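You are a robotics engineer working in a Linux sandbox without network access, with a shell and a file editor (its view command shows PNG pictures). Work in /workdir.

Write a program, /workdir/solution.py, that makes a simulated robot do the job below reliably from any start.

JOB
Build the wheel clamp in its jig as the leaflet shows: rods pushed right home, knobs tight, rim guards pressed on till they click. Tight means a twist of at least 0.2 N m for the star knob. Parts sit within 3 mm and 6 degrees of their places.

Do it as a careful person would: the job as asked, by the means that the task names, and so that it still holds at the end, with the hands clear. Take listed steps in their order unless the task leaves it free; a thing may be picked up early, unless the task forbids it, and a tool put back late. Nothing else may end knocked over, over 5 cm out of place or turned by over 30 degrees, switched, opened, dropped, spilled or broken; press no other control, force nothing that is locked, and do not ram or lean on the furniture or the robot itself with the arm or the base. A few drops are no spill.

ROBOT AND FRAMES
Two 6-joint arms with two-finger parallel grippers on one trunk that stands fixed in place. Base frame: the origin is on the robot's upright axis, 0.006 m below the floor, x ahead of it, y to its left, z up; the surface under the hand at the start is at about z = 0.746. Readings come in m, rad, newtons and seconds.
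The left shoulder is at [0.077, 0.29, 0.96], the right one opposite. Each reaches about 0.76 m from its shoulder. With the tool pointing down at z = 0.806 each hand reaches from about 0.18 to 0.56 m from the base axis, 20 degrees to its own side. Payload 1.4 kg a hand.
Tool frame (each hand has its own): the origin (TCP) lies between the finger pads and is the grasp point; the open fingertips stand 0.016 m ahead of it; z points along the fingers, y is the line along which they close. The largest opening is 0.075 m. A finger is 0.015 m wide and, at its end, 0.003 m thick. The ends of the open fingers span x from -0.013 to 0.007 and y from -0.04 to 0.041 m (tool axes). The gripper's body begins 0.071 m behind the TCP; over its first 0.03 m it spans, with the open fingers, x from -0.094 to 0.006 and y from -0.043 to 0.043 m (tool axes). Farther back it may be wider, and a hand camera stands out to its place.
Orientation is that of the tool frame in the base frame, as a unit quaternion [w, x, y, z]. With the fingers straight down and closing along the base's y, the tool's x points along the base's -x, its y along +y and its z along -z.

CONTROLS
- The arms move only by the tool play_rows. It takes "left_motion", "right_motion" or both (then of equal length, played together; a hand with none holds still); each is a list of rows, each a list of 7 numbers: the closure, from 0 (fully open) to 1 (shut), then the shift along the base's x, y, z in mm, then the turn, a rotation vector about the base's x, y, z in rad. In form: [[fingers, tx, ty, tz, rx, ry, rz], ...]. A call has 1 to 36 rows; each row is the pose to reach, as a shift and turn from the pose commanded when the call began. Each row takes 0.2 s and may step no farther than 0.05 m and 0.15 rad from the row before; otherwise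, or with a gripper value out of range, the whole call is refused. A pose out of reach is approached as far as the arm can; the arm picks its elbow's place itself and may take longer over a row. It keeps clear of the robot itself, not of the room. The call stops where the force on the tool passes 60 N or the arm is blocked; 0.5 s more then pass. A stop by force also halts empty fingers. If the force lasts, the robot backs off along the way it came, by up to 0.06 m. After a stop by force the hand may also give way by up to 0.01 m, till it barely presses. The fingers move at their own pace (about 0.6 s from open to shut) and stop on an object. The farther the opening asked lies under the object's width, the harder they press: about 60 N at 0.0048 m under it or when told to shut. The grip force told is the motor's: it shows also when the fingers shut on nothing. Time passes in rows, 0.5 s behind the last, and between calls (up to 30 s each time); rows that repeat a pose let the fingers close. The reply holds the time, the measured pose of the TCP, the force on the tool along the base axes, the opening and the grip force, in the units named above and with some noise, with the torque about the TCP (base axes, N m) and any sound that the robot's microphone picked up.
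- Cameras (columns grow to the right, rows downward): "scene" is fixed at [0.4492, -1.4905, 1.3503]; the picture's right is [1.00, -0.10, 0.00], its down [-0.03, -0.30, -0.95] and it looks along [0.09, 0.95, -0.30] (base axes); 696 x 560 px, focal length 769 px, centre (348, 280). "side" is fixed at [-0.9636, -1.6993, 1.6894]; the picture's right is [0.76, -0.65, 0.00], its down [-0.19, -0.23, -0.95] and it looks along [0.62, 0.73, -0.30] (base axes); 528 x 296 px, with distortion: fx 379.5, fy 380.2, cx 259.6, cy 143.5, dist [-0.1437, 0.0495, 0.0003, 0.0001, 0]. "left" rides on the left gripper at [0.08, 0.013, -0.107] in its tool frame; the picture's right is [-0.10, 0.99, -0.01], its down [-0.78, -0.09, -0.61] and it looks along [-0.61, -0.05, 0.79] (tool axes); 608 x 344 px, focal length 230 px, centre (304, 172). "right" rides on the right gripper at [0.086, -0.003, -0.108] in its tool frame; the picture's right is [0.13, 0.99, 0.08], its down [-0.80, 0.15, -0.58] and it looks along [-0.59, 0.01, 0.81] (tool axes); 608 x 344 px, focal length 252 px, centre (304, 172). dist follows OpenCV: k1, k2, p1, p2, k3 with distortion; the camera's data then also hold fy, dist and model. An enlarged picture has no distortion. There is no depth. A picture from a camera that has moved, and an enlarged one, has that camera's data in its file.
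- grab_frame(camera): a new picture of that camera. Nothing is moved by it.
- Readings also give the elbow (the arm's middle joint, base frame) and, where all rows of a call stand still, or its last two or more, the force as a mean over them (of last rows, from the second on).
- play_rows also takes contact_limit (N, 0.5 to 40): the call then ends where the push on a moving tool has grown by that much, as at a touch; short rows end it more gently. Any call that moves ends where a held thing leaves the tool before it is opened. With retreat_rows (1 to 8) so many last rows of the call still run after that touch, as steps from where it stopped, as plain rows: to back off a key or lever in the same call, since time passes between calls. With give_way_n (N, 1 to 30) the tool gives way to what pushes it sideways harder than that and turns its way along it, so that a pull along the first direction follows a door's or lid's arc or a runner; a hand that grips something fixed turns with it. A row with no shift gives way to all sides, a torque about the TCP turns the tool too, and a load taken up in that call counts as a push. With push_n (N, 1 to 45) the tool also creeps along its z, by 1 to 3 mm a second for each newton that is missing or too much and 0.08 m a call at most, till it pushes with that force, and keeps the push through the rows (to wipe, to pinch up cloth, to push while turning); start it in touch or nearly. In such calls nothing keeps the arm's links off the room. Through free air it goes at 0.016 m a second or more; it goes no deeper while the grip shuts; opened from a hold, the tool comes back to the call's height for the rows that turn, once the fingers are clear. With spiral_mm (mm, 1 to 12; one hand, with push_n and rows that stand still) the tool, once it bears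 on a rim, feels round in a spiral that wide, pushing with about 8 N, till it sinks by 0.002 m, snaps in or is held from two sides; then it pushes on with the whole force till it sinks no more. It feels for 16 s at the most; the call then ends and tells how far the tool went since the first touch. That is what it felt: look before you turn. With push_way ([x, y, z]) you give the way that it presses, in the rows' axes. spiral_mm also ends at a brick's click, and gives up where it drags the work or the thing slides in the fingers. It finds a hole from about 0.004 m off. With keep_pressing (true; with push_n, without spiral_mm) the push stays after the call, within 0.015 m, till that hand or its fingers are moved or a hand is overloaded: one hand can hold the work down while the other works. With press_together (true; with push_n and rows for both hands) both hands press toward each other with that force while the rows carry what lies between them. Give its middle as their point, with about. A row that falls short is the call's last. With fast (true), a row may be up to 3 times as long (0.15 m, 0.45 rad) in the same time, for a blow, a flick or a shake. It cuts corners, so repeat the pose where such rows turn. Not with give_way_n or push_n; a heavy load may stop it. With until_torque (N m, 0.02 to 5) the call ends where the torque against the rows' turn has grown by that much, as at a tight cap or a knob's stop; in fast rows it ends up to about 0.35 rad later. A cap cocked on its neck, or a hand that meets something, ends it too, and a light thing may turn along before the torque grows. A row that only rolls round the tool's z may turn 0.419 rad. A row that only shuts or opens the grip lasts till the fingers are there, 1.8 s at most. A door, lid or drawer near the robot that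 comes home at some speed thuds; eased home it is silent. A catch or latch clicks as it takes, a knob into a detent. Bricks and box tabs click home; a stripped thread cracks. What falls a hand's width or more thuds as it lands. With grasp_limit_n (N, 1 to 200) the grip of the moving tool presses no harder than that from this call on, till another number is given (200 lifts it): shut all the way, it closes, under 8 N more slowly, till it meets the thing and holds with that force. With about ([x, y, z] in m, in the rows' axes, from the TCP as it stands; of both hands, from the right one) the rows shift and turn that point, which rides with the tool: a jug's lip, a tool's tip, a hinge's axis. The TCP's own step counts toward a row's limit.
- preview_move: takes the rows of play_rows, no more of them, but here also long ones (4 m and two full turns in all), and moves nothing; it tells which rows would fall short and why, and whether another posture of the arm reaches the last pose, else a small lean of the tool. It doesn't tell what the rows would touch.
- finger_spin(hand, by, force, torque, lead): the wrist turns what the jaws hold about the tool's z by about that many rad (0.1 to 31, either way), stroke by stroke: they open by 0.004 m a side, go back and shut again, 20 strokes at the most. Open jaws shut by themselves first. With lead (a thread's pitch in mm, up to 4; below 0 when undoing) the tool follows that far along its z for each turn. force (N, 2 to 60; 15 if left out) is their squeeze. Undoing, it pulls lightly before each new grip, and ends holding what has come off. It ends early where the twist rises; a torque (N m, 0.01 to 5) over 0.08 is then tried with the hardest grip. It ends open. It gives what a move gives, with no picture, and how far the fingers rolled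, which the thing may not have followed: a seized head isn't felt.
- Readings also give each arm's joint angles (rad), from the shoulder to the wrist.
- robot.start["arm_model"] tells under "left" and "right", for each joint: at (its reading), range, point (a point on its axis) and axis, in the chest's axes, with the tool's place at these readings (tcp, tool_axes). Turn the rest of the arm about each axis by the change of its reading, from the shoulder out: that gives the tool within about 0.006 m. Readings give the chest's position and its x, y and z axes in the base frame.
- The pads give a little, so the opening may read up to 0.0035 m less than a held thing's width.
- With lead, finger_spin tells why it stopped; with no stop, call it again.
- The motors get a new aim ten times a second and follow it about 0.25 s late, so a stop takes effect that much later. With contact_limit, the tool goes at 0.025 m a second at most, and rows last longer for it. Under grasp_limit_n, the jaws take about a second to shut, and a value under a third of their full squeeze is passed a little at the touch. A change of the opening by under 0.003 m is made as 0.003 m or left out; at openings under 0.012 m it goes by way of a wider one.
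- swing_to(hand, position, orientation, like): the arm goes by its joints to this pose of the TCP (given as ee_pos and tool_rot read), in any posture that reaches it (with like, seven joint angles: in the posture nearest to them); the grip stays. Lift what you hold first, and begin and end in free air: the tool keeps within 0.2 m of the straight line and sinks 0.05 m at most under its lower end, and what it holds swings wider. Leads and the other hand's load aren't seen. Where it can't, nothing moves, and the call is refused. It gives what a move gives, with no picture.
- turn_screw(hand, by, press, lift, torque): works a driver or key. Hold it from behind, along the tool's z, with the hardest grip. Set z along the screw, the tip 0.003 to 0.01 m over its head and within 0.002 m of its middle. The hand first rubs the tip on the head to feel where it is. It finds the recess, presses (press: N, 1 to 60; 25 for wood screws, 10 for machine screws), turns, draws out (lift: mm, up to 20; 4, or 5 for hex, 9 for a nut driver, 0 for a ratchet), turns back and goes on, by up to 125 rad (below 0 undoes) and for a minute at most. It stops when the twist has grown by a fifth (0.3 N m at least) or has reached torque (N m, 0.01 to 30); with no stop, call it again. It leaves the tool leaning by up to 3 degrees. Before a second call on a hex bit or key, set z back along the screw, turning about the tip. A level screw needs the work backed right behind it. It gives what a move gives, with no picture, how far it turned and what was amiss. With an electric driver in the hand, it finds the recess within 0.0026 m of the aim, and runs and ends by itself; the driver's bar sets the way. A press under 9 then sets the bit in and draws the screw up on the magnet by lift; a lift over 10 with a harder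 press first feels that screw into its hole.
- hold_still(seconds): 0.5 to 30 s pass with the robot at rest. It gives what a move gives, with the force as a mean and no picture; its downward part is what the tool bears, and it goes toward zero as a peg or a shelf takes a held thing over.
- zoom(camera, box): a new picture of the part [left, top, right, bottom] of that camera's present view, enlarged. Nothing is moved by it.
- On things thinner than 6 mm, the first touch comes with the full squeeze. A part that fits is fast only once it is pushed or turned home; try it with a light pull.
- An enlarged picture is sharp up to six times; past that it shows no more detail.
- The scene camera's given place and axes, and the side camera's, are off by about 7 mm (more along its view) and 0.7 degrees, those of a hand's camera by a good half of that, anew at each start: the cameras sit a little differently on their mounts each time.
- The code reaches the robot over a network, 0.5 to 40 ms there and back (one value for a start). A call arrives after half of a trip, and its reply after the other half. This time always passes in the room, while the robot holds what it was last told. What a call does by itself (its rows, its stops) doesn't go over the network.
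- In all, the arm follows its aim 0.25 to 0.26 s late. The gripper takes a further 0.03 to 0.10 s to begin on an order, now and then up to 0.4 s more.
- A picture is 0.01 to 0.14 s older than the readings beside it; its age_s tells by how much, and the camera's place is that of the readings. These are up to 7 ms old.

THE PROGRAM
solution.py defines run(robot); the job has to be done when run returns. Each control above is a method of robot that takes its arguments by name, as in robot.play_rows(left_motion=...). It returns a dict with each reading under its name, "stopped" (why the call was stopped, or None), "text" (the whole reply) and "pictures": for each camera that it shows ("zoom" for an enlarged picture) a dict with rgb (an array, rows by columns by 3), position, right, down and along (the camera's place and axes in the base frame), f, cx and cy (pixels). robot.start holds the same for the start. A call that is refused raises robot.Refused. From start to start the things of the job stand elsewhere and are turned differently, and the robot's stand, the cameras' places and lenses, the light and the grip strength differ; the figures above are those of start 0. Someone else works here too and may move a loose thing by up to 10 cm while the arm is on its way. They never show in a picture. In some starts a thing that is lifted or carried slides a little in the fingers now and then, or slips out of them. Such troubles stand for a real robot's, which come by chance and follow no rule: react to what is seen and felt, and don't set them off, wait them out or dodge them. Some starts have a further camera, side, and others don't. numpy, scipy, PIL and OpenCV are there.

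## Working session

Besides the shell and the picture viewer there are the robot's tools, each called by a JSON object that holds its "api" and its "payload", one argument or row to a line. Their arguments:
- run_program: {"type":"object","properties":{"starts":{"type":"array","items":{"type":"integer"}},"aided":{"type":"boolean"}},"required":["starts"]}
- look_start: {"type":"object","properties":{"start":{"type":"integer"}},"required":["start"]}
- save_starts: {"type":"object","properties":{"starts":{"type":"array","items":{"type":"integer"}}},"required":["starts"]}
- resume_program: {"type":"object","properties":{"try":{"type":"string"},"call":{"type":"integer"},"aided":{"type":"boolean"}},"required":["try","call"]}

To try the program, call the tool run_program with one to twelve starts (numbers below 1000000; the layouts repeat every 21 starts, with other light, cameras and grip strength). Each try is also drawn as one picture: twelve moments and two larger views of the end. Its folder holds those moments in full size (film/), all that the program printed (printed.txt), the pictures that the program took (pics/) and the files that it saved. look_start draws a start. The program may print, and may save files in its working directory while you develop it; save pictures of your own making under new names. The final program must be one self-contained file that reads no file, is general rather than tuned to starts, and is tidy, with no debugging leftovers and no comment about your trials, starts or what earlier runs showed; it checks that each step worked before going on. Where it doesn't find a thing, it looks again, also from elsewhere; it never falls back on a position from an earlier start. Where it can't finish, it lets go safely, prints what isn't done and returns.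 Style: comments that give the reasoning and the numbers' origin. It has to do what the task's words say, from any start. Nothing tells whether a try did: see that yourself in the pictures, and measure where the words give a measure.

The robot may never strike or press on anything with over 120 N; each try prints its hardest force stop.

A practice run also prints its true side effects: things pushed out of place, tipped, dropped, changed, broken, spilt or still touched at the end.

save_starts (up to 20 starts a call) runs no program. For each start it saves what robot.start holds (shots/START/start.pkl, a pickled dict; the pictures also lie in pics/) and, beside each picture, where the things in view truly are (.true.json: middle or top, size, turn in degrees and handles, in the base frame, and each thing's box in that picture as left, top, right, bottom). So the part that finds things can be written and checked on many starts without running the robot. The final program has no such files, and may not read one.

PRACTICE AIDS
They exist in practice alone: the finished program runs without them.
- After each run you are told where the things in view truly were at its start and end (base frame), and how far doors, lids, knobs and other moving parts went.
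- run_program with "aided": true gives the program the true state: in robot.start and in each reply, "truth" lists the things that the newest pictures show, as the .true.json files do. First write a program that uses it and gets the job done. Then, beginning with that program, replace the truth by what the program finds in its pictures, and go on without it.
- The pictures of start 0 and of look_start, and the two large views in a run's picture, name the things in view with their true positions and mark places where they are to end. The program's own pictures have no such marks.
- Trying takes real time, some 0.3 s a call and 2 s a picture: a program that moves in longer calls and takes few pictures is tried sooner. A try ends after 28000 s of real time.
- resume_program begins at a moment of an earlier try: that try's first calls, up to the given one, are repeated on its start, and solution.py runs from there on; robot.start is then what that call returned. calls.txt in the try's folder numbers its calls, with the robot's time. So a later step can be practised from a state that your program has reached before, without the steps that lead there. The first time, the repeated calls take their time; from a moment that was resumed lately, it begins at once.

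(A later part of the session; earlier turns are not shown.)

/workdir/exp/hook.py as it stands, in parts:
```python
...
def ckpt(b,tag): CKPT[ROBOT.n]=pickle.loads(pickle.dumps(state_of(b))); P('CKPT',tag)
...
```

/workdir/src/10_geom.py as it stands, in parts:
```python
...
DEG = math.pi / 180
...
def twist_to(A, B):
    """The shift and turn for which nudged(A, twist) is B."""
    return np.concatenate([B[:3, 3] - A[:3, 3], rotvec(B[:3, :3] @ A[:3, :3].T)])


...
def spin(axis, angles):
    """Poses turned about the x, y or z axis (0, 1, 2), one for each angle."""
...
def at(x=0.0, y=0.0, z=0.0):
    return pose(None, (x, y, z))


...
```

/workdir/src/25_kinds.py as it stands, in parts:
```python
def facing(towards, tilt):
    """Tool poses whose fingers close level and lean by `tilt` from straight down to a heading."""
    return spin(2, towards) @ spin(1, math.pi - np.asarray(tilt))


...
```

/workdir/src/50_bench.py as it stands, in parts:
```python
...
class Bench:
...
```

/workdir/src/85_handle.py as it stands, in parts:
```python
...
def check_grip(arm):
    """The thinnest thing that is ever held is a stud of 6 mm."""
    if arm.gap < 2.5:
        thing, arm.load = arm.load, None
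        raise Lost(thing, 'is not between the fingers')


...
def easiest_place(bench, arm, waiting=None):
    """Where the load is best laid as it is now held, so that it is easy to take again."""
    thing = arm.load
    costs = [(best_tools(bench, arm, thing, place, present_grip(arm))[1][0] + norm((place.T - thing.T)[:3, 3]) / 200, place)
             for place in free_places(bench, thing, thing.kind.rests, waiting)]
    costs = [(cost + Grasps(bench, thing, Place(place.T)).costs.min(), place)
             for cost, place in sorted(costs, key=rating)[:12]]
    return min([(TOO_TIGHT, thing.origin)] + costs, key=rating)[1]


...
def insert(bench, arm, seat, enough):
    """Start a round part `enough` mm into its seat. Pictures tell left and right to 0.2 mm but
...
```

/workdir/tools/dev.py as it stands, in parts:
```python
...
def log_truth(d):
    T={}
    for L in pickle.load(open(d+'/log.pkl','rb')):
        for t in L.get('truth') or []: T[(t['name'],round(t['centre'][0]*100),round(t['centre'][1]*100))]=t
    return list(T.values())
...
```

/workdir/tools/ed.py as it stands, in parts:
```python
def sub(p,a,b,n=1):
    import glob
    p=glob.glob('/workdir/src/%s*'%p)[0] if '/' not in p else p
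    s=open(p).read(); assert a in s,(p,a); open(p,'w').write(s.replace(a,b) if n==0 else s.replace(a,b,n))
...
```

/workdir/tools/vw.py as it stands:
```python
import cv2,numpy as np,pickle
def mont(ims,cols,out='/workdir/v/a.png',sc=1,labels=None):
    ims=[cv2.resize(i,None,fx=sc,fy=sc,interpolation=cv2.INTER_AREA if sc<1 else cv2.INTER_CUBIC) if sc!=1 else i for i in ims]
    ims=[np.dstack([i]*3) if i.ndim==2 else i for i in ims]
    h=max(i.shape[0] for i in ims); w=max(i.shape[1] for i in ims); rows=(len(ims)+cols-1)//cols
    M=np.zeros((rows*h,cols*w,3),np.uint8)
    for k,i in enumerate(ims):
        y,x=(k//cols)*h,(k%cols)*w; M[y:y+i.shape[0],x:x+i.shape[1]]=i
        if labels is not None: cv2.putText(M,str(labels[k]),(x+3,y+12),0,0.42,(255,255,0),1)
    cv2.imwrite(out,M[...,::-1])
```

View /workdir/v/a.png

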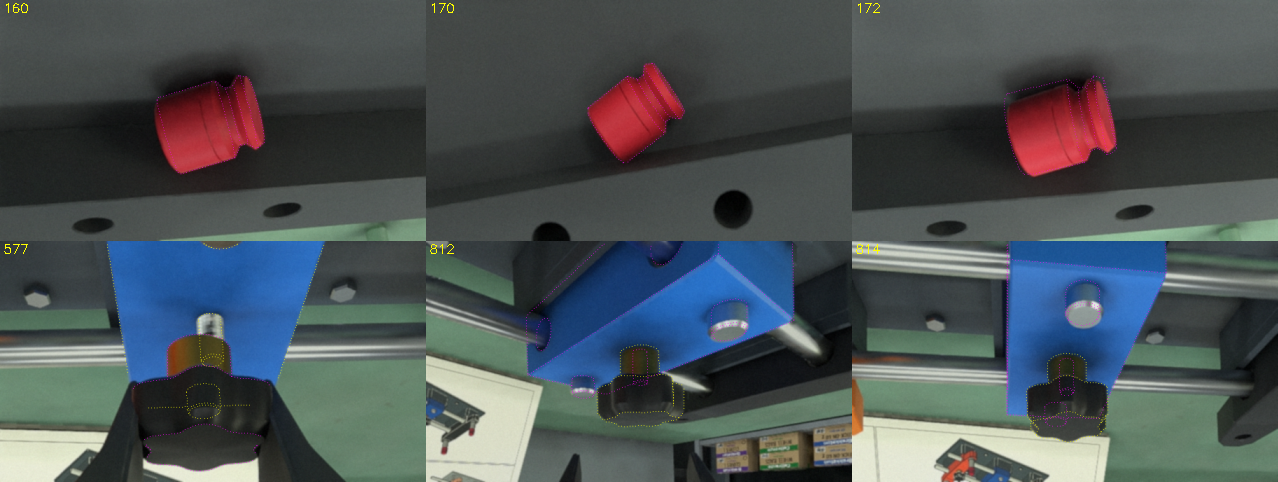

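```bash
cd /workdir && cat > /tmp/a.py <<'E'
import sys; sys.path.insert(0,'/workdir/tools')
from dev import *
for d in sorted(glob.glob('runs/029_*')+glob.glob('runs/036_*'),key=lambda d:int(d.split('start')[1])):
    C=pickle.load(open(d+'/ckpt.pkl','rb')); c=C[min(C)]
    T={t['name']:t for t in log_truth(d)}
    print(d[5:],'scale %.3f table %.1f'%(c['scale'],c['table']),{n[:9]:[round(1000*x) for x in T[n]['size']] for n in sorted(T)})
E
python3 /tmp/a.py | cut -c1-330; cat src/60_calibrate.py
```

```text
029_start1 scale 1.074 table 731.8 {'chrome po': [69, 69, 56], 'clamp cla': [22, 21, 66], 'end brack': [39, 190, 32], 'guide rod': [14, 14, 340], 'head carr': [54, 116, 46], 'leaflet': [420, 193, 265], 'rim guard': [19, 19, 23], 'sliding b': [36, 190, 46], 'solid tyr': [214, 214, 48], 'star knob': [38, 33, 31]}
029_start2 scale 1.003 table 744.3 {'chrome po': [75, 75, 62], 'clamp cla': [21, 20, 62], 'end brack': [36, 177, 30], 'guide rod': [13, 13, 317], 'head carr': [50, 108, 43], 'leaflet': [420, 193, 265], 'rim guard': [18, 18, 21], 'sliding b': [34, 177, 43], 'star knob': [35, 31, 29]}
029_start3 scale 1.044 table 751.0 {'chrome po': [75, 75, 56], 'clamp cla': [21, 21, 64], 'end brack': [38, 185, 31], 'guide rod': [13, 14, 330], 'head carr': [52, 113, 45], 'leaflet': [420, 193, 265], 'rim guard': [18, 18, 22], 'sliding b': [35, 185, 45], 'star knob': [37, 32, 30]}
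029_start4 scale 1.045 table 749.4 {'clamp cla': [21, 21, 64], 'end brack': [38, 185, 31], 'guide rod': [13, 14, 331], 'head carr': [53, 113, 45], 'leaflet': [420, 193, 265], 'rim guard': [18, 18, 22], 'sliding b': [35, 185, 45], 'star knob': [37, 32, 30]}
029_start5 scale 1.021 table 742.8 {'chrome po': [74, 74, 63], 'clamp cla': [21, 20, 63], 'end brack': [37, 180, 30], 'guide rod': [13, 13, 323], 'head carr': [51, 110, 44], 'leaflet': [420, 193, 265], 'rim guard': [18, 18, 22], 'sliding b': [34, 180, 44], 'solid tyr': [215, 215, 46], 'star knob': [36, 31, 29]}
029_start6 scale 1.020 table 735.0 {'clamp cla': [21, 20, 63], 'end brack': [37, 180, 30], 'guide rod': [13, 13, 323], 'head carr': [51, 110, 44], 'leaflet': [420, 193, 265], 'rim guard': [18, 18, 22], 'sliding b': [34, 180, 44], 'star knob': [36, 31, 29]}
029_start7 scale 1.047 table 728.0 {'clamp cla': [21, 21, 64], 'end brack': [38, 185, 31], 'guide rod': [13, 14, 332], 'head carr': [53, 113, 45], 'leaflet': [420, 193, 265], 'rim guard': [19, 19, 22], 'sliding b': [35, 185, 45], 'star knob': [37, 32, 30]}
036_start8 scale 1.035 table 739.8 {'chrome po': [70, 70, 57], 'clamp cla': [21, 21, 64], 'end brack': [38, 183, 31], 'guide rod': [13, 13, 327], 'head carr': [52, 112, 44], 'leaflet': [420, 193, 265], 'rim guard': [18, 18, 22], 'sliding b': [35, 183, 44], 'star knob': [37, 32, 30]}
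036_start9 scale 1.039 table 739.9 {'chrome po': [65, 65, 56], 'clamp cla': [21, 21, 64], 'end brack': [38, 183, 31], 'guide rod': [13, 14, 328], 'head carr': [52, 112, 44], 'leaflet': [420, 193, 265], 'rim guard': [18, 18, 22], 'sliding b': [35, 183, 44], 'star knob': [37, 32, 30]}
036_start10 scale 1.024 table 739.7 {'chrome po': [76, 76, 62], 'clamp cla': [21, 20, 63], 'end brack': [37, 182, 31], 'guide rod': [13, 13, 325], 'head carr': [52, 111, 44], 'leaflet': [420, 193, 265], 'rim guard': [18, 18, 22], 'sliding b': [34, 182, 44], 'star knob': [36, 31, 30]}
036_start11 scale 1.020 table 743.4 {'clamp cla': [21, 20, 63], 'end brack': [37, 181, 30], 'guide rod': [13, 13, 323], 'head carr': [51, 110, 44], 'leaflet': [420, 193, 265], 'rim guard': [18, 18, 22], 'sliding b': [34, 181, 44], 'star knob': [36, 31, 29]}
036_start12 scale 1.037 table 727.8 {'chrome po': [65, 65, 57], 'clamp cla': [21, 21, 64], 'end brack': [38, 183, 31], 'guide rod': [13, 13, 328], 'head carr': [52, 112, 44], 'leaflet': [420, 193, 265], 'rim guard': [18, 18, 22], 'sliding b': [35, 183, 44], 'solid tyr': [217, 217, 47], 'star knob': [37, 32, 30]}
036_start13 scale 1.001 table 739.6 {'chrome po': [69, 69, 62], 'clamp cla': [21, 20, 62], 'end brack': [36, 177, 30], 'guide rod': [13, 13, 317], 'head carr': [50, 108, 43], 'leaflet': [420, 193, 265], 'rim guard': [18, 18, 21], 'sliding b': [34, 177, 43], 'star knob': [35, 31, 29]}
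036_start14 scale 1.003 table 734.3 {'chrome po': [69, 69, 61], 'clamp cla': [21, 20, 62], 'end brack': [36, 178, 30], 'guide rod': [13, 13, 318], 'head carr': [51, 109, 43], 'leaflet': [420, 193, 265], 'rim guard': [18, 18, 22], 'sliding b': [34, 178, 43], 'star knob': [36, 31, 29]}
029_start16 scale 1.001 table 720.7 {'chrome po': [66, 66, 62], 'clamp cla': [20, 20, 61], 'end brack': [36, 177, 30], 'guide rod': [13, 13, 316], 'head carr': [50, 108, 43], 'leaflet': [420, 193, 265], 'rim guard': [18, 18, 21], 'sliding b': [33, 177, 43], 'star knob': [35, 31, 29]}
036_start18 scale 1.031 table 737.0 {'bead past': [91, 91, 72], 'chrome po': [68, 68, 58], 'clamp cla': [21, 21, 63], 'end brack': [37, 182, 31], 'guide rod': [13, 13, 326], 'head carr': [52, 111, 44], 'leaflet': [420, 193, 265], 'rim guard': [18, 18, 22], 'sliding b': [35, 182, 44], 'solid tyr': [226, 226, 52], 'star knob': [36


# ---------------------------------------------------------------------------------------------
# Calibration. The hands truly stand up to 8 degrees and some cm from their readings, far more
# than the fits of this kit allow. Each hand looks at its own fingers and at the bolted jig from
# several postures; that gives the arms' errors, the jig's place, the table and the kit's size.
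# ---------------------------------------------------------------------------------------------

CALIBRATION_VIEWS = 8
JIG_SCORE = 0.4  # a true fit finds 0.5 to 0.75 of the jig's edges


def blobs(view, hue, width, least=12):
    """The middles of the strongly coloured patches of a hue (degrees), largest first."""
    h, s, v = cv2.split(cv2.cvtColor(cv2.blur(view.rgb, (3, 3)), cv2.COLOR_RGB2HSV))
    mask = (np.abs((2.0 * h - hue + 180) % 360 - 180) < width) & (s > 100) & (v > 40)
    _, _, stats, middles = cv2.connectedComponentsWithStats(mask.astype(np.uint8))
    areas = stats[1:, cv2.CC_STAT_AREA]
    return [middles[1 + k] for k in np.argsort(-areas) if areas[k] >= least]


def fit_jig(shape, T, view):
    """Fit the jig from a rough pose. Its many parallel edges offer false fits, so several
    distances and headings are tried."""
    sight = unit(T[:3, 3] - view.eye)
    starts = [found for depth in (-24, -12, 0, 12, 24) for turn in (-3, 0, 3) for found in
              slide(shape, nudged(T, np.r_[depth * sight, turn * DEG * EZ]), view, 40, 2)]
    best = Fit(T)
    for _, start in sorted(starts, key=lambda found: -found[0])[:4]:
        for _ in range(2):
            fit = refine(shape, start, [view], spread(15, 3 * DEG), level=2, most=800, give=1e-6)
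            start = fit.T
        miss = twist_to(T, fit.T)
        if fit.count > 150 and norm(miss[:3]) < 70 and norm(miss[3:]) < 14 * DEG and fit.score > best.score:
            best = fit
    return best


def spot_jig(bench, view):
    """The best fit of the jig to any orange and blue patches that lie a pocket's pitch apart."""
    fits = [Fit(None)]
    for pixels in itertools.product(blobs(view, 20, 16)[:8], blobs(view, 222, 22)[:8]):
        orange, blue = view.at_height(pixels, bench.table + POCKET_FLOOR)
        ratio = -POCKET_Y['sliding bracket'] * bench.scale / max(norm(blue - orange), 1)
        if 0.75 < ratio < 1.3 and norm(blue - view.eye) < 650:
            middle = view.eye + ratio * (blue - view.eye) - POCKET_FLOOR * EZ
            T = at(*middle) @ spin(2, heading(blue - orange) - 90 * DEG)
            fits.append(fit_jig(bench.kinds['jig'].shape, T, view))
    return max(fits, key=lambda fit: fit.score)


def fit_fingers(arm, views):
    """Where the open fingers lie in the tool frame that the camera's told place implies."""
    shape = finger_edges(arm.gap)
    views = [View(v.rgb, v.f, *(v.centre + 0.5), arm.told_mount) for v in views]
    starts = [found for depth in range(-15, 16, 3) for found in
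              slide(shape, at(*unit(views[0].eye) * depth), views[0], 14, 1)]
    fits = [refine(shape, T, views, spread(4, 0.4 * DEG), believed=np.eye(4), give=1e-6)
            for _, T in sorted(starts, key=lambda found: -found[0])[:3]]
    return max(fits, key=lambda fit: fit.score)


def whitener(covariance):
    return np.linalg.inv(np.linalg.cholesky(covariance))


class Calibration:
    """Least squares over all sightings of the jig and of the fingers."""

    def __init__(self, bench):
        self.bench = bench
        self.sightings = {arm: {} for arm in bench.arms}
        self.fingers = {}
        self.jig = None  # x, y, z, heading, size

    def add(self, view, fit):
        seen = inv(view.T) @ fit.T
        axes = np.kron(np.eye(2), view.T[:3, :3])
        # The arm model itself is good to about 0.5 mm and 0.1 degrees at the camera.
        model = lever(seen[:3, 3]) @ np.linalg.inv(spread(0.5, 0.1 * DEG)) @ lever(seen[:3, 3]).T
        picture = np.linalg.inv(axes.T @ fit.info @ axes) + np.linalg.inv(spread(0.2, 0.1 * DEG))
        seen[:3, 3] /= self.bench.scale
        self.sightings[view.arm][view] = view.reading, seen, whitener(model + picture), fit.score
        if self.jig is None:
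            self.jig = np.r_[fit.T[:3, 3], heading(fit.T[:3, 0]), self.bench.scale]

    def residuals(self, x, most_twist):
        self.jig = x[:5]
        jig = at(*x[:3]) @ spin(2, x[3])
        out = [[(x[4] - 1.03) / 0.05]]
        for arm, deviations in zip(self.bench.arms, x[5:].reshape(2, -1)):
            arm.errors = USUAL_ERRORS + ERROR_SPREAD * deviations
            out.append(deviations)
            if arm in self.fingers:
                fit = self.fingers[arm]
                weight = np.linalg.cholesky(fit.info + spread(100, 1)).T / 2
                out.append(weight @ (arm.errors[CAMERA_TWIST] - twist_to(np.eye(4), fit.T)))
            if self.sightings[arm]:
                readings, seen, weights, _ = map(np.array, zip(*self.sightings[arm].values()))
                tools = arm.true_pose(readings, most_twist)
                expected = np.linalg.inv(tools @ arm.mount) @ jig
                miss = np.hstack([expected[:, :3, 3] - x[4] * seen[:, :3, 3],
                                  rotvec(expected[:, :3, :3] @ seen[:, :3, :3].transpose(0, 2, 1))])
                out.append(np.einsum('nij,nj->ni', weights, miss).ravel())
                out.append((tools - readings)[:, :3, 3].mean(0) / 8)
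        return np.concatenate(out)

    def solve(self, most_twist=MOST_TWIST):
        bench = self.bench
        x = np.concatenate([self.jig] + [(arm.errors - USUAL_ERRORS) / ERROR_SPREAD for arm in bench.arms])
        steps = np.r_[10, 10, 10, 0.03, 0.03, np.ones(len(x) - 5)]
        self.residuals(least_squares(self.residuals, x, x_scale=steps, loss='soft_l1', f_scale=2.5,
                                     max_nfev=15, args=[most_twist]).x, most_twist)
        bench.table, bench.scale = self.jig[2], self.jig[4]
        bench.kinds = make_kinds(bench.scale)
        bench.jig = Thing(bench.kinds['jig'], at(*self.jig[:3]) @ spin(2, self.jig[3]))
        # Till the leaflet has been seen, the hands take it to stand close behind the jig.
        bench.things = [bench.jig, Thing(bench.kinds['leaflet'], bench.jig.T @ at(x=170)),
                        Thing(bench.kinds['stand'], np.eye(4))]

    def revise(self, arm):
        """Fit the earlier pictures again, now that their cameras' places are better known."""
        for view, (reading, _, _, score) in list(self.sightings[arm].items()):
            view.T = arm.true_pose(reading) @ arm.mount
            fit = refine(self.bench.jig.shape, self.bench.jig.T, [view], spread(15, 3 * DEG), most=800,
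                         give=1e-6)
            if fit.score > score:
                self.add(view, fit)
            view.cache.clear()
        # A large twist is easily taken for joint offsets; a lower limit on it first tells them apart.
        for share in (0.5, 0.75, 1):
            self.solve(share * MOST_TWIST)


def first_sight(bench, arm):
    """Look over the middle of the bench, from one place after another, till the jig shows."""
    spots = [(520, 60), (450, -60), (450, 200), (620, 0), (520, -200), (520, 320)]
    for x, y in ([bench.jig.T[:2, 3]] if bench.jig else []) + spots:
        tools, q = bench.viewpoints(arm, np.array([x, y, bench.table]), (340, 380), (30, 40, 50))
        if len(tools):
            bench.travel(arm, tools[np.argmin(np.abs(q[:, 4:]).sum(1) + 4 * np.abs(tools[:, 0, 1]))])
            view = arm.look()
            fit = spot_jig(bench, view)
            if fit.score > JIG_SCORE:
                return view, fit
    raise Trouble('the jig was not found')


def calibrate(bench):
    calibration = Calibration(bench)
    for arm in bench.arms:
        arm.opening = WIDEST_GAP
        bench.park(arm)
    for arm in bench.arms:
        tips = finger_edges(arm.gap).start
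        finger_views = [arm.look(apply(arm.tool, tips), 12)]
        calibration.add(*first_sight(bench, arm))
        finger_views.append(arm.look(apply(arm.tool, tips), 12))
        calibration.fingers[arm] = fit_fingers(arm, finger_views)
        calibration.solve()
        tools, q = bench.viewpoints(arm, bench.jig.middle, (230, 290, 350), range(15, 66, 10),
                                    range(-60, 61, 30))
        # Postures as unlike as can be tell the joints' errors apart.
        chosen = [int(np.argmin(np.abs(q[:, 4:]).sum(1)))]
        while len(chosen) < 2 * CALIBRATION_VIEWS:
            unlike = np.linalg.norm((q[:, None] - q[chosen]) * [2, 1, 1, 1, 1, 0.5], axis=2)
            chosen.append(int(np.argmax(unlike.min(1))))
        chosen[:CALIBRATION_VIEWS] = sorted(chosen[:CALIBRATION_VIEWS], key=lambda k: q[k, 5])
        for k in chosen:
            if len(calibration.sightings[arm]) > CALIBRATION_VIEWS or arm.joints(tools[k])[1] < 0:
                continue
            bench.travel(arm, tools[k])
            view = arm.look(bench.jig.corners, 10)
            fit = fit_jig(bench.jig.shape, bench.jig.T, view)
            if fit.score > JIG_SCORE:
                calibration.add(view, fit)
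                calibration.solve()
        calibration.revise(arm)
        bench.park(arm)
        if len(calibration.sightings[arm]) < 5:
            raise Trouble(f'the {arm.side} camera could not measure the jig')
    return calibration
```

```bash
cd /workdir && tools/tr 036 11 100 205 "guard" | cut -c1-200 | tail -8; tools/show 036 11 160,172,581,814 2 1.05; tools/lg 036 11 570 582 "hold|host" 120
```

```text
101 l [([336, -291, 751], 119.0, 90), ([367, -413, 759], 111.0, 90), ([360, -476, 759], -157.0, 90), ([316, -560, 751], 155.0, 90)]
149 r [([336, -291, 751], 119.0, 90), ([367, -413, 759], 111.0, 90), ([360, -474, 799], 73.0, 86), ([316, -560, 751], 155.0, 90)]
151 r [([336, -291, 751], 119.0, 90), ([367, -413, 759], 111.0, 90), ([473, -22, 772], 64.0, 80), ([316, -560, 751], 155.0, 90)]
158 r [([336, -291, 751], 119.0, 90), ([367, -413, 759], 111.0, 90), ([474, -20, 751], 84.0, 90), ([316, -560, 751], 155.0, 90)]
[572] hold 0.43 196 [-0.06 -0. 0.09 0.1 -0.03 0.08] gap 30.4
[573] hold 0.46 196 [-0.1 0.01 0.2 0.11 -0.06 0.16] gap 30.4
[573] host 0.62 299 [-2.2 -3.04 -2.74 0.66 1.08 -0.08]
[575] hold 0.52 196 [-0.09 0.01 0.08 -0.11 0.11 -0.14] gap 30.4
[575] host 0.58 218 [-1.83 -3.34 -2.55 0.7 0.66 -0.06]
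[577] hold 0.52 197 [0.24 -0.03 -0.32 -0.1 0.07 -0.07] gap 30.4
[577] host 0.71 165 [-1.46 -3.01 -1.98 0.22 0.63 -0.07]
[579] hold 0.52 196 [-0.07 0.01 0.08 -0.01 -0.01 0.01] gap 30.4
[579] host 0.66 172 [-1.96 -3.65 -3.12 0.41 0.68 -0.15]
[581] hold 0.52 195 [-0.05 0. 0.07 0.04 -0.05 0.11] gap 30.4
[581] host 0.70 166 [-1.76 -2.96 -2.02 0.31 0.62 -0.1 ]
```

View /workdir/v/a.png

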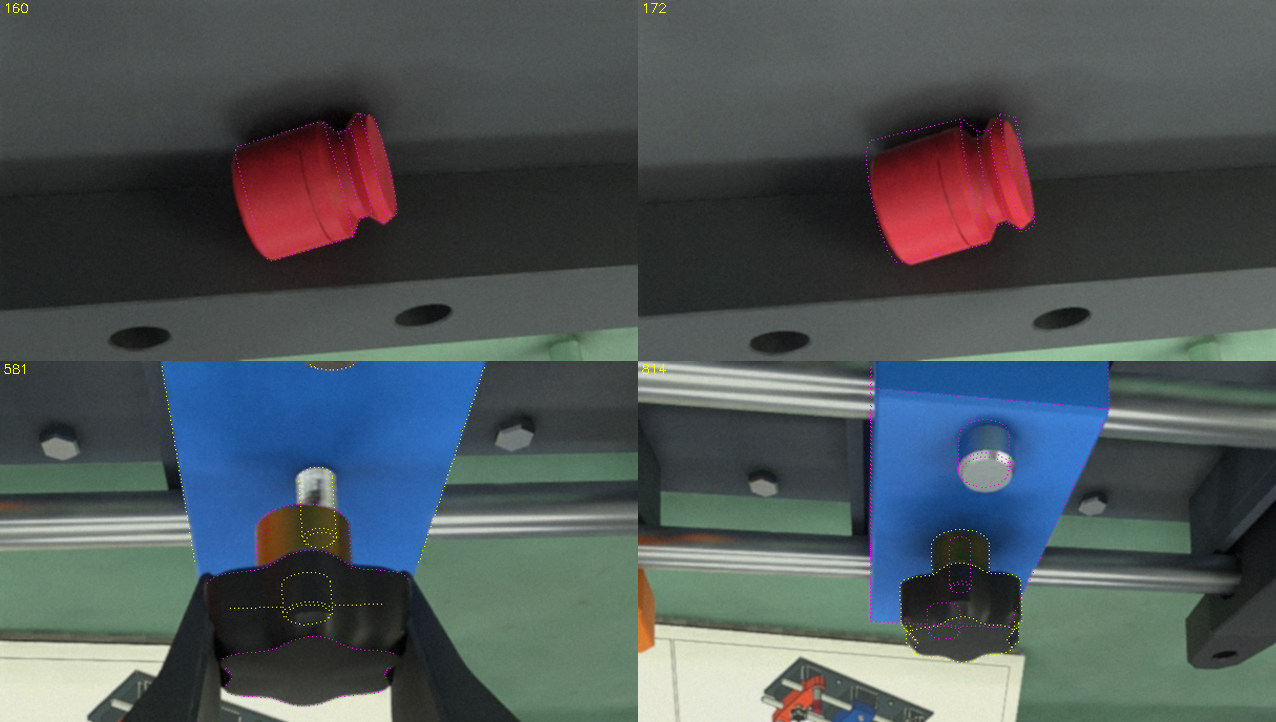

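```bash
cd /workdir && tools/lg 036 18 140 720 "TROUBLE|move|CKPT|short|locate guide" 140 | head -36; tools/tr 036 18 417 1387 "rod" | cut -c1-100 | sed -n '1,30p' | awk 'NR%3==0'; tools/tr 036 14 0 466 "rod" | tail -3; tools/tr 036 18 0 200 knob | tail -2
```

```text
[157] TROUBLE a star knob lies where no grip serves
[169] TROUBLE a star knob lies where no grip serves
[180] TROUBLE a star knob lies where no grip serves
[189] TROUBLE a star knob lies where no grip serves
[189] CKPT early
[198] move end bracket [446. 391. 752.] left 7.2 15 15 to [329. 549. 737.]
[219] move end bracket [327. 551. 752.] left 3.6 0 0 to end bracket
[249] CKPT end bracket
[249] move head carriage [516. 474. 759.] left 3.6 5 5 to head carriage
[284] CKPT head carriage
[284] move sliding bracket [349. 636. 759.] left 4.3 10 10 to sliding bracket
[323] CKPT sliding bracket
[323] move clamp claw [593. -27. 768.] right 4.3 30 30 to [330. -30. 737.]
[346] move guide rod [316. 180. 757.] right 4.2 14 22 to far guide rod
[348] locate guide rod 0.60 1 [-0.92 7.67 -0. 0. -0. 0.61] dz -0.0 [0.1 1.1 1.7]
[350] locate guide rod 0.58 2 [0.78 -5.69 4.11 -0. 0. 0.05] dz 4.1 [0.9 -4.6 5.8]
[350] move guide rod [319. 187. 757.] right 4.1 14 22 to far guide rod
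[352] locate guide rod 0.59 1 [-3.73 1.01 -0.01 0. 0. 0. ] dz -0.0 [0.2 0.6 1.7]
[354] locate guide rod 0.60 2 [0.12 -5.8 4.44 0. -0. 0.01] dz 4.4 [0.4 -5.2 6.1]
[358] locate guide rod 0.62 1 [-3.75 -0.03 -0.1 0. 0. 0. ] dz -0.1 [-0.1 -0.7 1.6]
[360] locate guide rod 0.61 1 [0.12 -1.08 0. 0. 0. -0. ] dz -0.1 [0. -1.8 1.6]
[394] short 3.6
[417] rod short 0.0 seen 2.2 score 0.65 1
[417] CKPT far guide rod
[417] move clamp claw [496. -169. 768.] right 3.4 0 0 to [370. -40. 737.]
[419] move clamp claw [494. -167. 768.] right 3.4 0 0 to [370. -40. 737.]
[441] move guide rod [364. 186. 757.] right 3.7 22 14 to near guide rod
[443] locate guide rod 0.54 1 [-0.18 5.72 0.01 -0. -0. -0. ] dz 0.0 [1.2 0.1 1.7]
[445] locate guide rod 0.57 1 [4.04 -41.2 0.99 0. -0. 0.36] dz 1.0 [5.3 -41.1 2.7]
[445] move guide rod [369. 152. 757.] right 3.5 20 10 to near guide rod
[447] locate guide rod 0.73 0 [0.43 0.04 0.01 0. -0. -0.52] dz 0.0 [6.5 -40.3 1.7]
[449] locate guide rod 0.77 1 [0.37 -2.27 -0.71 -0. 0. -0.04] dz -0.7 [6.8 -42.6 1. ]
[454] locate guide rod 0.65 0 [1.71 0.17 0.46 0. 0. 0. ] dz 0.5 [8. -43. 2.2]
[457] locate guide rod 0.66 0 [-1.51 -0.15 -0.41 0. -0. -0. ] dz 0.0 [6.5 -43.1 1.8]
[500] TROUBLE out of the right arm's reach
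[590] locate guide rod 0.00 0 [0. 0. 0. 3.29 0.29 -0.01] dz -2.4 [321.3 -91.6 -40.7]
462 r [([545, 194, 782], 6.0, 90), ([495, -95, 790], 155.0, 95)]
479 l [([545, 194, 782], 6.0, 90), ([492, -76, 787], 131.0, 97)]
503 r [([545, 194, 782], 6.0, 90), ([493, -77, 801], 137.0, 97)]
3 r [([238, 2, 743], 1.0, 90), ([352, -12, 743], -2.0, 90)]
2 r [([361, -121, 757], -49.0, 0), ([620, -131, 749], 8.0, 0)]
```

```bash
cd /workdir && python3 -c "
import cv2,numpy as np
ims=[cv2.imread(f'runs/036_start{s}/film.png')[600:,:640] for s in (14,18,12,10)]
cv2.imwrite('v/a.png',np.vstack([np.hstack(ims[:2]),np.hstack(ims[2:])]))"; cat src/65_search.py
```

```text
# ---------------------------------------------------------------------------------------------
# Finding things. Wide pictures from several places are pooled in a grid of cells over the bench;
# colour there says where to try a shape, and its edges decide whether it is there.
# ---------------------------------------------------------------------------------------------

CELL = 3.0
LAYERS = np.arange(2.0, 120, 6)  # heights over the table
RED, WARM, BLUE, DARK, SHINY, PALE, MAT = range(7)
COLOURS = {'sliding bracket': WARM, 'rim guard': RED, 'head carriage': BLUE, 'end bracket': DARK,
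           'star knob': DARK, 'holder': DARK, 'rack': DARK, 'guide rod': SHINY, 'clamp claw': SHINY,
           'leaflet': PALE}


def tints(view):
    """Brightness, greenness and warmth, as logarithms: a colour cast only adds to them."""
    r, g, b = cv2.split(np.log(cv2.GaussianBlur(view.rgb, (0, 0), 0.8).astype(np.float32) + 8))
    return np.dstack([g, g - (r + b) / 2, r - b])


def colour_masks(bench, views):
    """For each view of one camera, which pixels are of which colour. The green mat, which covers
    most of the ground round the jig, and the grey things on it set the scale."""
    ground = apply(bench.jig.T, list(itertools.product(range(-200, 201, 20), range(-600, 501, 20), [0])))
    samples = np.vstack([tints(view)[tuple(view.project(ground[view.sees(ground)]).astype(int).T[::-1])]
                         for view in views])
    grey, green = np.percentile(samples[:, 1], (5, 40))
    mat = np.median(samples[samples[:, 1] >= green], 0)
    for view in views:
        light, greenness, warmth = cv2.split(tints(view) - mat)
        red, warm, blue = warmth / 2 - greenness > 0.9, warmth > 0.7, warmth < -0.6
        plain = ~warm & ~blue
        neutral = plain & ((greenness < -0.5 * max(mat[1] - grey, 0.14)) | (light < -0.8))
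        # Polished steel mirrors the mat; it shows only by standing out from what is round it.
        smooth = cv2.GaussianBlur(view.rgb, (0, 0), 0.8)
        around = cv2.medianBlur(smooth, 21)
        shiny = cv2.absdiff(smooth, around).max(2) > 4 + 0.07 * around[..., 1]
        shiny = plain & (cv2.morphologyEx(shiny.astype(np.uint8), cv2.MORPH_CLOSE, np.ones((5, 5))) > 0)
        masks = np.dstack([red, warm, blue, neutral & (light < 0), shiny, neutral & (light >= 0),
                           (np.abs(warmth) < 0.3) & ~neutral, np.ones_like(warm)]).astype(np.uint8)
        hand = np.zeros(warm.shape, np.uint8)
        for hull in view.blockers:
            cv2.fillConvexPoly(hand, cv2.convexHull(view.project(apply(view.T, hull.points)).astype(np.int32)), 1)
        masks[cv2.dilate(hand, np.ones((9, 9))) > 0] = 0
        yield view, masks


def footprints(kind, rest):
    """Points in a thing that lies as `rest`, points just round it, and the headings worth trying."""
    thing = Thing(kind, rest)
    low, high = thing.corners.min(0) - 12, thing.corners.max(0) + 12
    low[2], high[2] = 1, min(high[2], 75)
    points = np.random.default_rng(0).uniform(low, high, (6000, 3))
    depth = thing.distance(points, 20)
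    # A third of them are taken at the far ends, which alone tell where a long thing begins.
    body, halo = (np.vstack([some[:36], some[np.argsort(-np.hypot(*some[:, :2].T))[:36:2]]])
                  for some in (points[depth < -1.5], points[(depth > 6) & (depth < 12)]))
    step = min(5 / np.hypot(*body[:, :2].T).max(), 20 * DEG)
    return body, halo, np.arange(0, kind.period(rest), step)


def clash(thing, other):
    """Whether a supposed thing lies in a known one, or is likely just the fringe of it."""
    fringe = other.name == 'leaflet' or other.loose and other.name in POCKET_Y or thing.name == other.name == 'guide rod'
    inner = [hull.centre + share * (corner - hull.centre) for hull in thing.shape.hulls
             for corner in hull.points[::len(hull.points) // 8] for share in (0.2, 0.6)]
    depth = other.distance(apply(thing.T, inner), 15)
    return (depth < 0).mean() > 0.2 or fringe and (depth < 14).mean() > 0.5


class Search:
    def __init__(self, bench, views):
        self.bench, self.views = bench, views
        self.origin = np.array([100.0, -800.0])
        grid = np.stack(np.meshgrid(np.arange(310), np.arange(534), [0], indexing='ij'), -1)[:, :, 0]
        self.cells = grid * CELL + [*self.origin, bench.table]
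        sums = np.zeros((len(LAYERS), *grid.shape[:2], MAT + 2), np.float32)
        for arm in {view.arm for view in views}:
            for view, masks in colour_masks(bench, [view for view in views if view.arm is arm]):
                nearness = (200 / np.linalg.norm(self.cells - view.eye, axis=2, keepdims=True)) ** 2
                nearness = nearness.astype(np.float32)
                lens = np.array([[view.f, 0, view.centre[0]], [0, view.f, view.centre[1]], [0, 0, 1]])
                ahead = ((self.cells - view.eye) @ view.T[:3, 2] > 100)[..., None]
                for layer, z in zip(sums, LAYERS):
                    plane = np.array([[0, CELL, 0, 0], [CELL, 0, 0, 0], [*self.origin, bench.table + z, 1]]).T
                    layer += nearness * ahead * cv2.warpPerspective(
                        masks, lens @ inv(view.T)[:3] @ plane, grid.shape[1::-1],
                        flags=cv2.INTER_NEAREST | cv2.WARP_INVERSE_MAP)
        self.shares = sums[..., :-1] / (sums[..., -1:] + 0.05)

    def mat_border(self):
        mat = cv2.erode((self.shares[0, ..., MAT] > 0.7).astype(np.uint8), np.ones((5, 5)))
        _, labels, stats, _ = cv2.connectedComponentsWithStats(mat)
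        largest = labels == 1 + np.argmax(stats[1:, cv2.CC_STAT_AREA])
        return ConvexHull(self.cells[largest, :2]).equations

    def index(self, points):
        return np.round((points[..., :2] - self.origin) / CELL).astype(np.int32)

    def supports(self):
        """The height over the table of whatever a loose thing could lie on, for each cell."""
        heights = np.zeros(self.cells.shape[:2], np.float32)
        hulls = [hull.moved(thing.T) for thing in self.bench.things if not thing.loose
                 for hull in thing.shape.hulls]
        for hull in sorted(hulls, key=lambda hull: hull.points[:, 2].max()):
            cv2.fillConvexPoly(heights, cv2.convexHull(self.index(hull.points)[:, ::-1].copy()),
                               hull.points[:, 2].max() - self.bench.table)
        return heights

    def guesses(self, kind, rest, allowed, count):
        """The poses in which a thing that lies as `rest` is best filled with its colour."""
        shares, supports = self.shares[..., COLOURS[kind.name]].reshape(len(LAYERS), -1), self.supports()
        body, halo, headings = footprints(kind, rest)
        lowest = np.minimum((supports.ravel() + np.median(body[:, 2])) // 6, len(LAYERS) - 3).astype(int)
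        possible = allowed.ravel() & (np.take_along_axis(shares, lowest + [[0], [2]], 0).max(0) > 0.4)
        starts = np.flatnonzero(possible)[::3 if len(headings) > 40 else 1]
        best = np.zeros((3, supports.size), np.float32)
        for turn in headings:
            points = apply(spin(2, turn), np.vstack([body, halo]))
            steps = np.round(points[:, :2] / CELL).astype(int) @ [supports.shape[1], 1]
            cells = starts[possible.take(starts[:, None] + steps[:len(body):5], mode='wrap').mean(1) > 0.75]
            under = (cells[:, None] + steps) % supports.size
            lift = supports.ravel()[under[:, :len(body)]].max(1)
            layers = np.minimum((points[:, 2] + lift[:, None] + 1) // 6, len(LAYERS) - 1).astype(int)
            filled = shares[layers, under]
            score = filled[:, :len(body)].mean(1) - 0.6 * filled[:, len(body):].mean(1) - lift / 300
            better = score > best[0, cells]
            best[:, cells[better]] = score[better], np.full(better.sum(), turn), lift[better]
        scores, found = best[0].reshape(supports.shape), []
        while len(found) < count and scores.max() > 0.1:
            k = int(scores.argmax())
            i, j = divmod(k, scores.shape[1])
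            found.append((scores[i, j], at(*self.cells[i, j] + best[2, k] * EZ) @ spin(2, best[1, k]) @ rest))
            cv2.circle(scores, (j, i), 3, 0, -1)
        return found

    def fit(self, kind, T):
        middle = apply(T, kind.middle)
        others = self.bench.hulls(near=middle)
        marks = apply(T, kind.shape.corners[::len(kind.shape.corners) // 8])
        views = sorted(self.views, key=lambda v: -v.sees(marks).mean() * v.f / norm(v.eye - middle))[:4]
        return refine(kind.shape, T, views, spread((8, 8, 2), np.array([2, 2, 15]) * DEG), others, most=200)

    def find(self, kind, rests, near=None):
        """Poses where a thing of this kind may be that is not yet known, the likeliest first."""
        # The mat's found border lies some 6 mm inside the true one.
        allowed = self.bench.on_mat(self.cells) > np.abs(kind.shape.bounds).max() / 8 - 12
        if near is not None:
            allowed &= np.linalg.norm(self.cells[..., :2] - near[:2], axis=2) < 170
        guesses = sorted((guess for rest in rests for guess in self.guesses(kind, rest, allowed, 120)),
                         key=lambda guess: -guess[0])
        offered, fits = [], []
        for batch, least in ((guesses[:16], 1.0), (guesses[16:150], 0.7)):
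            for filled, T in batch:
                fit = self.fit(kind, T)
                fits.append((1.5 * fit.score + 0.75 * filled, Thing(kind, fit.T)))
            for merit, thing in sorted(fits, key=lambda fit: -fit[0]):
                if merit > least and not any(clash(thing, other) for other in self.bench.things + offered):
                    offered.append(thing)
                    thing.merit = merit  #D
                    yield thing
```

View /workdir/v/a.png

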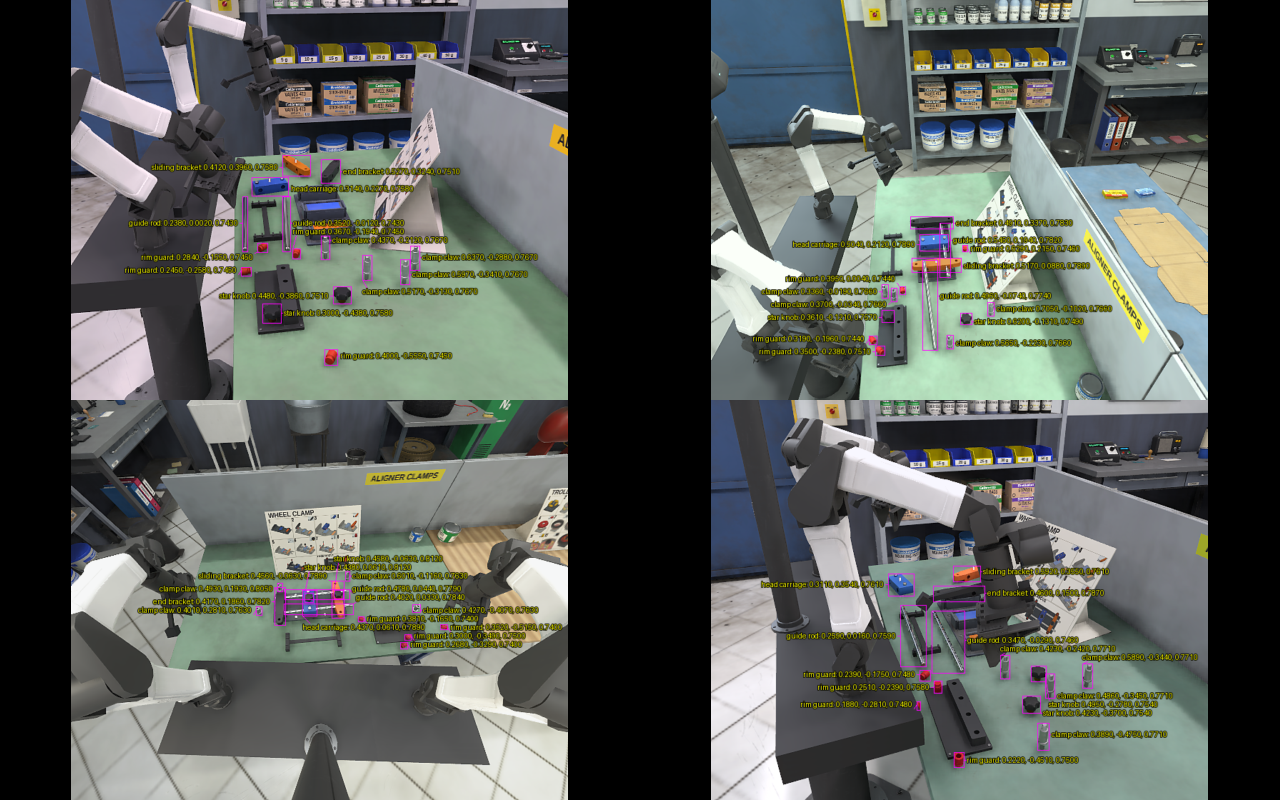

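```bash
cd /workdir && cat tools/ed.py tools/build.py; cat > /tmp/e.py <<'E'
import sys; sys.path.insert(0,'/workdir/tools')
from ed import *
sub('90_','''    thing = arm.load
    thing.T, thing.seat, seat.thing = seat.T, seat, thing
''','''    thing, arm.load = arm.load, None
    thing.T, thing.seat, seat.thing = seat.T, seat, thing
''')
E
python3 /tmp/e.py
cat > exp/prev.py <<'E'
@dev_run
def run(robot):
    b=Bench(robot); arm=b.arms[0]
    def row(T): return [0.6,*twist_to(arm.aim,T).tolist()]
    for T in [at(253,-251,790)@facing(0.25,20*DEG),at(253,-251,765)@facing(0.25,20*DEG),at(253,-251,765)@facing(0.25,40*DEG),at(200,-300,930)@facing(0,-10*DEG)@spin(2,1.5),at(900,-300,930)@facing(0,-10*DEG)]:
        r=robot.r.preview_move(right_motion=[row(T)]); print({k:v for k,v in r.items() if k!='pictures'})
    r=robot.r.preview_move(right_motion=[row(at(x,-251,z)@facing(0.25,20*DEG)) for x in (253,300) for z in (800,790,780,770,760,800)]); print(r['text'])
    T=at(170,-300,930)@facing(0,-10*DEG)@spin(2,1.5)
    tw_=twist_to(arm.aim,T)
    r=robot.r.play_rows(right_motion=[[0.6,*(tw_*k/20).tolist()] for k in range(1,21)]); print(r['text']); print(r.keys(), r['stopped'])
    r=robot.r.play_rows(right_motion=[[0.6,0,0,0,0,0,0]]); print(r['text'])
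E
python3 tools/build.py exp/hook.py exp/prev.py
```

```text
def sub(p,a,b,n=1):
    import glob
    p=glob.glob('/workdir/src/%s*'%p)[0] if '/' not in p else p
    s=open(p).read(); assert a in s,(p,a); open(p,'w').write(s.replace(a,b) if n==0 else s.replace(a,b,n))
def func(p,name,new):
    """replace top-level def/class or method `name`"""
    import glob,re
    p=glob.glob('/workdir/src/%s*'%p)[0] if '/' not in p else p
    L=open(p).read().split('\n'); i=[k for k,l in enumerate(L) if re.match(r'\s*(def|class) %s\b'%name,l)]; assert len(i)==1,(p,name,i); i=i[0]
    ind=len(L[i])-len(L[i].lstrip()); j=i+1
    while j<len(L) and (not L[j].strip() or len(L[j])-len(L[j].lstrip())>ind): j+=1
    if new:
        while not L[j-1].strip(): j-=1
    open(p,'w').write('\n'.join(L[:i]+(new.strip('\n').split('\n') if new else [])+L[j:]))
#!/usr/bin/env python3
# build.py [dev file ...] [S | RUN:START:CALL]: concatenates src/*.py (+ dev hooks, + state blob) into solution.py
import sys,glob,pickle,zlib,base64
s=''.join(open(f).read() for f in sorted(glob.glob('/workdir/src/*.py')))
for f in sys.argv[1:]:
    if f.endswith('.py'): s+='\n\n'+open(f).read(); continue
    if f=='S': st=[pickle.load(open(g,'rb')) for g in glob.glob('/workdir/exp/state/*.pkl')]
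    else:
        r,k,n=f.split(':'); st=[pickle.load(open(glob.glob(f'/workdir/runs/*{r}_start{k}/ckpt.pkl')[0],'rb'))[int(n)]]
    s+='\nBLOB=%r\n'%base64.b64encode(zlib.compress(pickle.dumps(st))).decode()
open('/workdir/solution.py','w').write(s); compile(s,'solution.py','exec'); print(s.count('\n'),'lines')
2826 lines
```

{"api": "run_program", "payload": {
  "starts": [13],
  "aided": true
}}

```text
start 13: the program ran to its end; ended at 5 s after 8 calls; force stops 0; side effects: none; picture: runs/037_start13/film.png
truly, at the start (base frame, m): end bracket middle [0.521, 0.319, 0.756], turned 36.0 degrees; head carriage middle [0.32, 0.354, 0.763], turned 36.0 degrees; sliding bracket middle [0.354, 0.492, 0.763], turned 62.0 degrees; guide rod middle [0.213, 0.057, 0.748], turned 2.0 degrees; guide rod middle [0.327, -0.015, 0.748], turned -5.0 degrees; clamp claw middle [0.357, -0.242, 0.772], turned -123.0 degrees; clamp claw middle [0.572, 0.014, 0.772], turned -96.0 degrees; clamp claw middle [0.41, -0.197, 0.772], turned 11.0 degrees; clamp claw middle [0.422, -0.306, 0.772], turned -64.0 degrees; star knob middle [0.507, -0.132, 0.756], turned 17.0 degrees; star knob middle [0.524, -0.21, 0.756], turned -17.0 degrees; rim guard middle [0.276, -0.155, 0.75], turned 26.0 degrees; rim guard middle [0.252, -0.253, 0.759], turned -107.0 degrees; rim guard middle [0.237, -0.364, 0.758], turned 168.0 degrees; rim guard middle [0.286, -0.478, 0.75], turned 40.0 degrees
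truly, at the end (base frame, m): end bracket middle [0.521, 0.319, 0.756], turned 36.0 degrees; head carriage middle [0.32, 0.354, 0.763], turned 36.0 degrees; sliding bracket middle [0.354, 0.492, 0.763], turned 62.0 degrees; guide rod middle [0.213, 0.057, 0.748], turned 2.0 degrees; guide rod middle [0.327, -0.015, 0.748], turned -5.0 degrees; clamp claw middle [0.357, -0.242, 0.772], turned -123.0 degrees; clamp claw middle [0.572, 0.014, 0.772], turned -96.0 degrees; clamp claw middle [0.41, -0.197, 0.772], turned 11.0 degrees; clamp claw middle [0.422, -0.306, 0.772], turned -64.0 degrees; star knob middle [0.507, -0.132, 0.756], turned 17.0 degrees; star knob middle [0.524, -0.21, 0.756], turned -17.0 degrees; rim guard middle [0.276, -0.155, 0.75], turned 26.0 degrees; rim guard middle [0.252, -0.253, 0.759], turned -107.0 degrees; rim guard middle [0.237, -0.364, 0.758], turned 168.0 degrees; rim guard middle [0.286, -0.478, 0.75], turned 40.0 degrees
```

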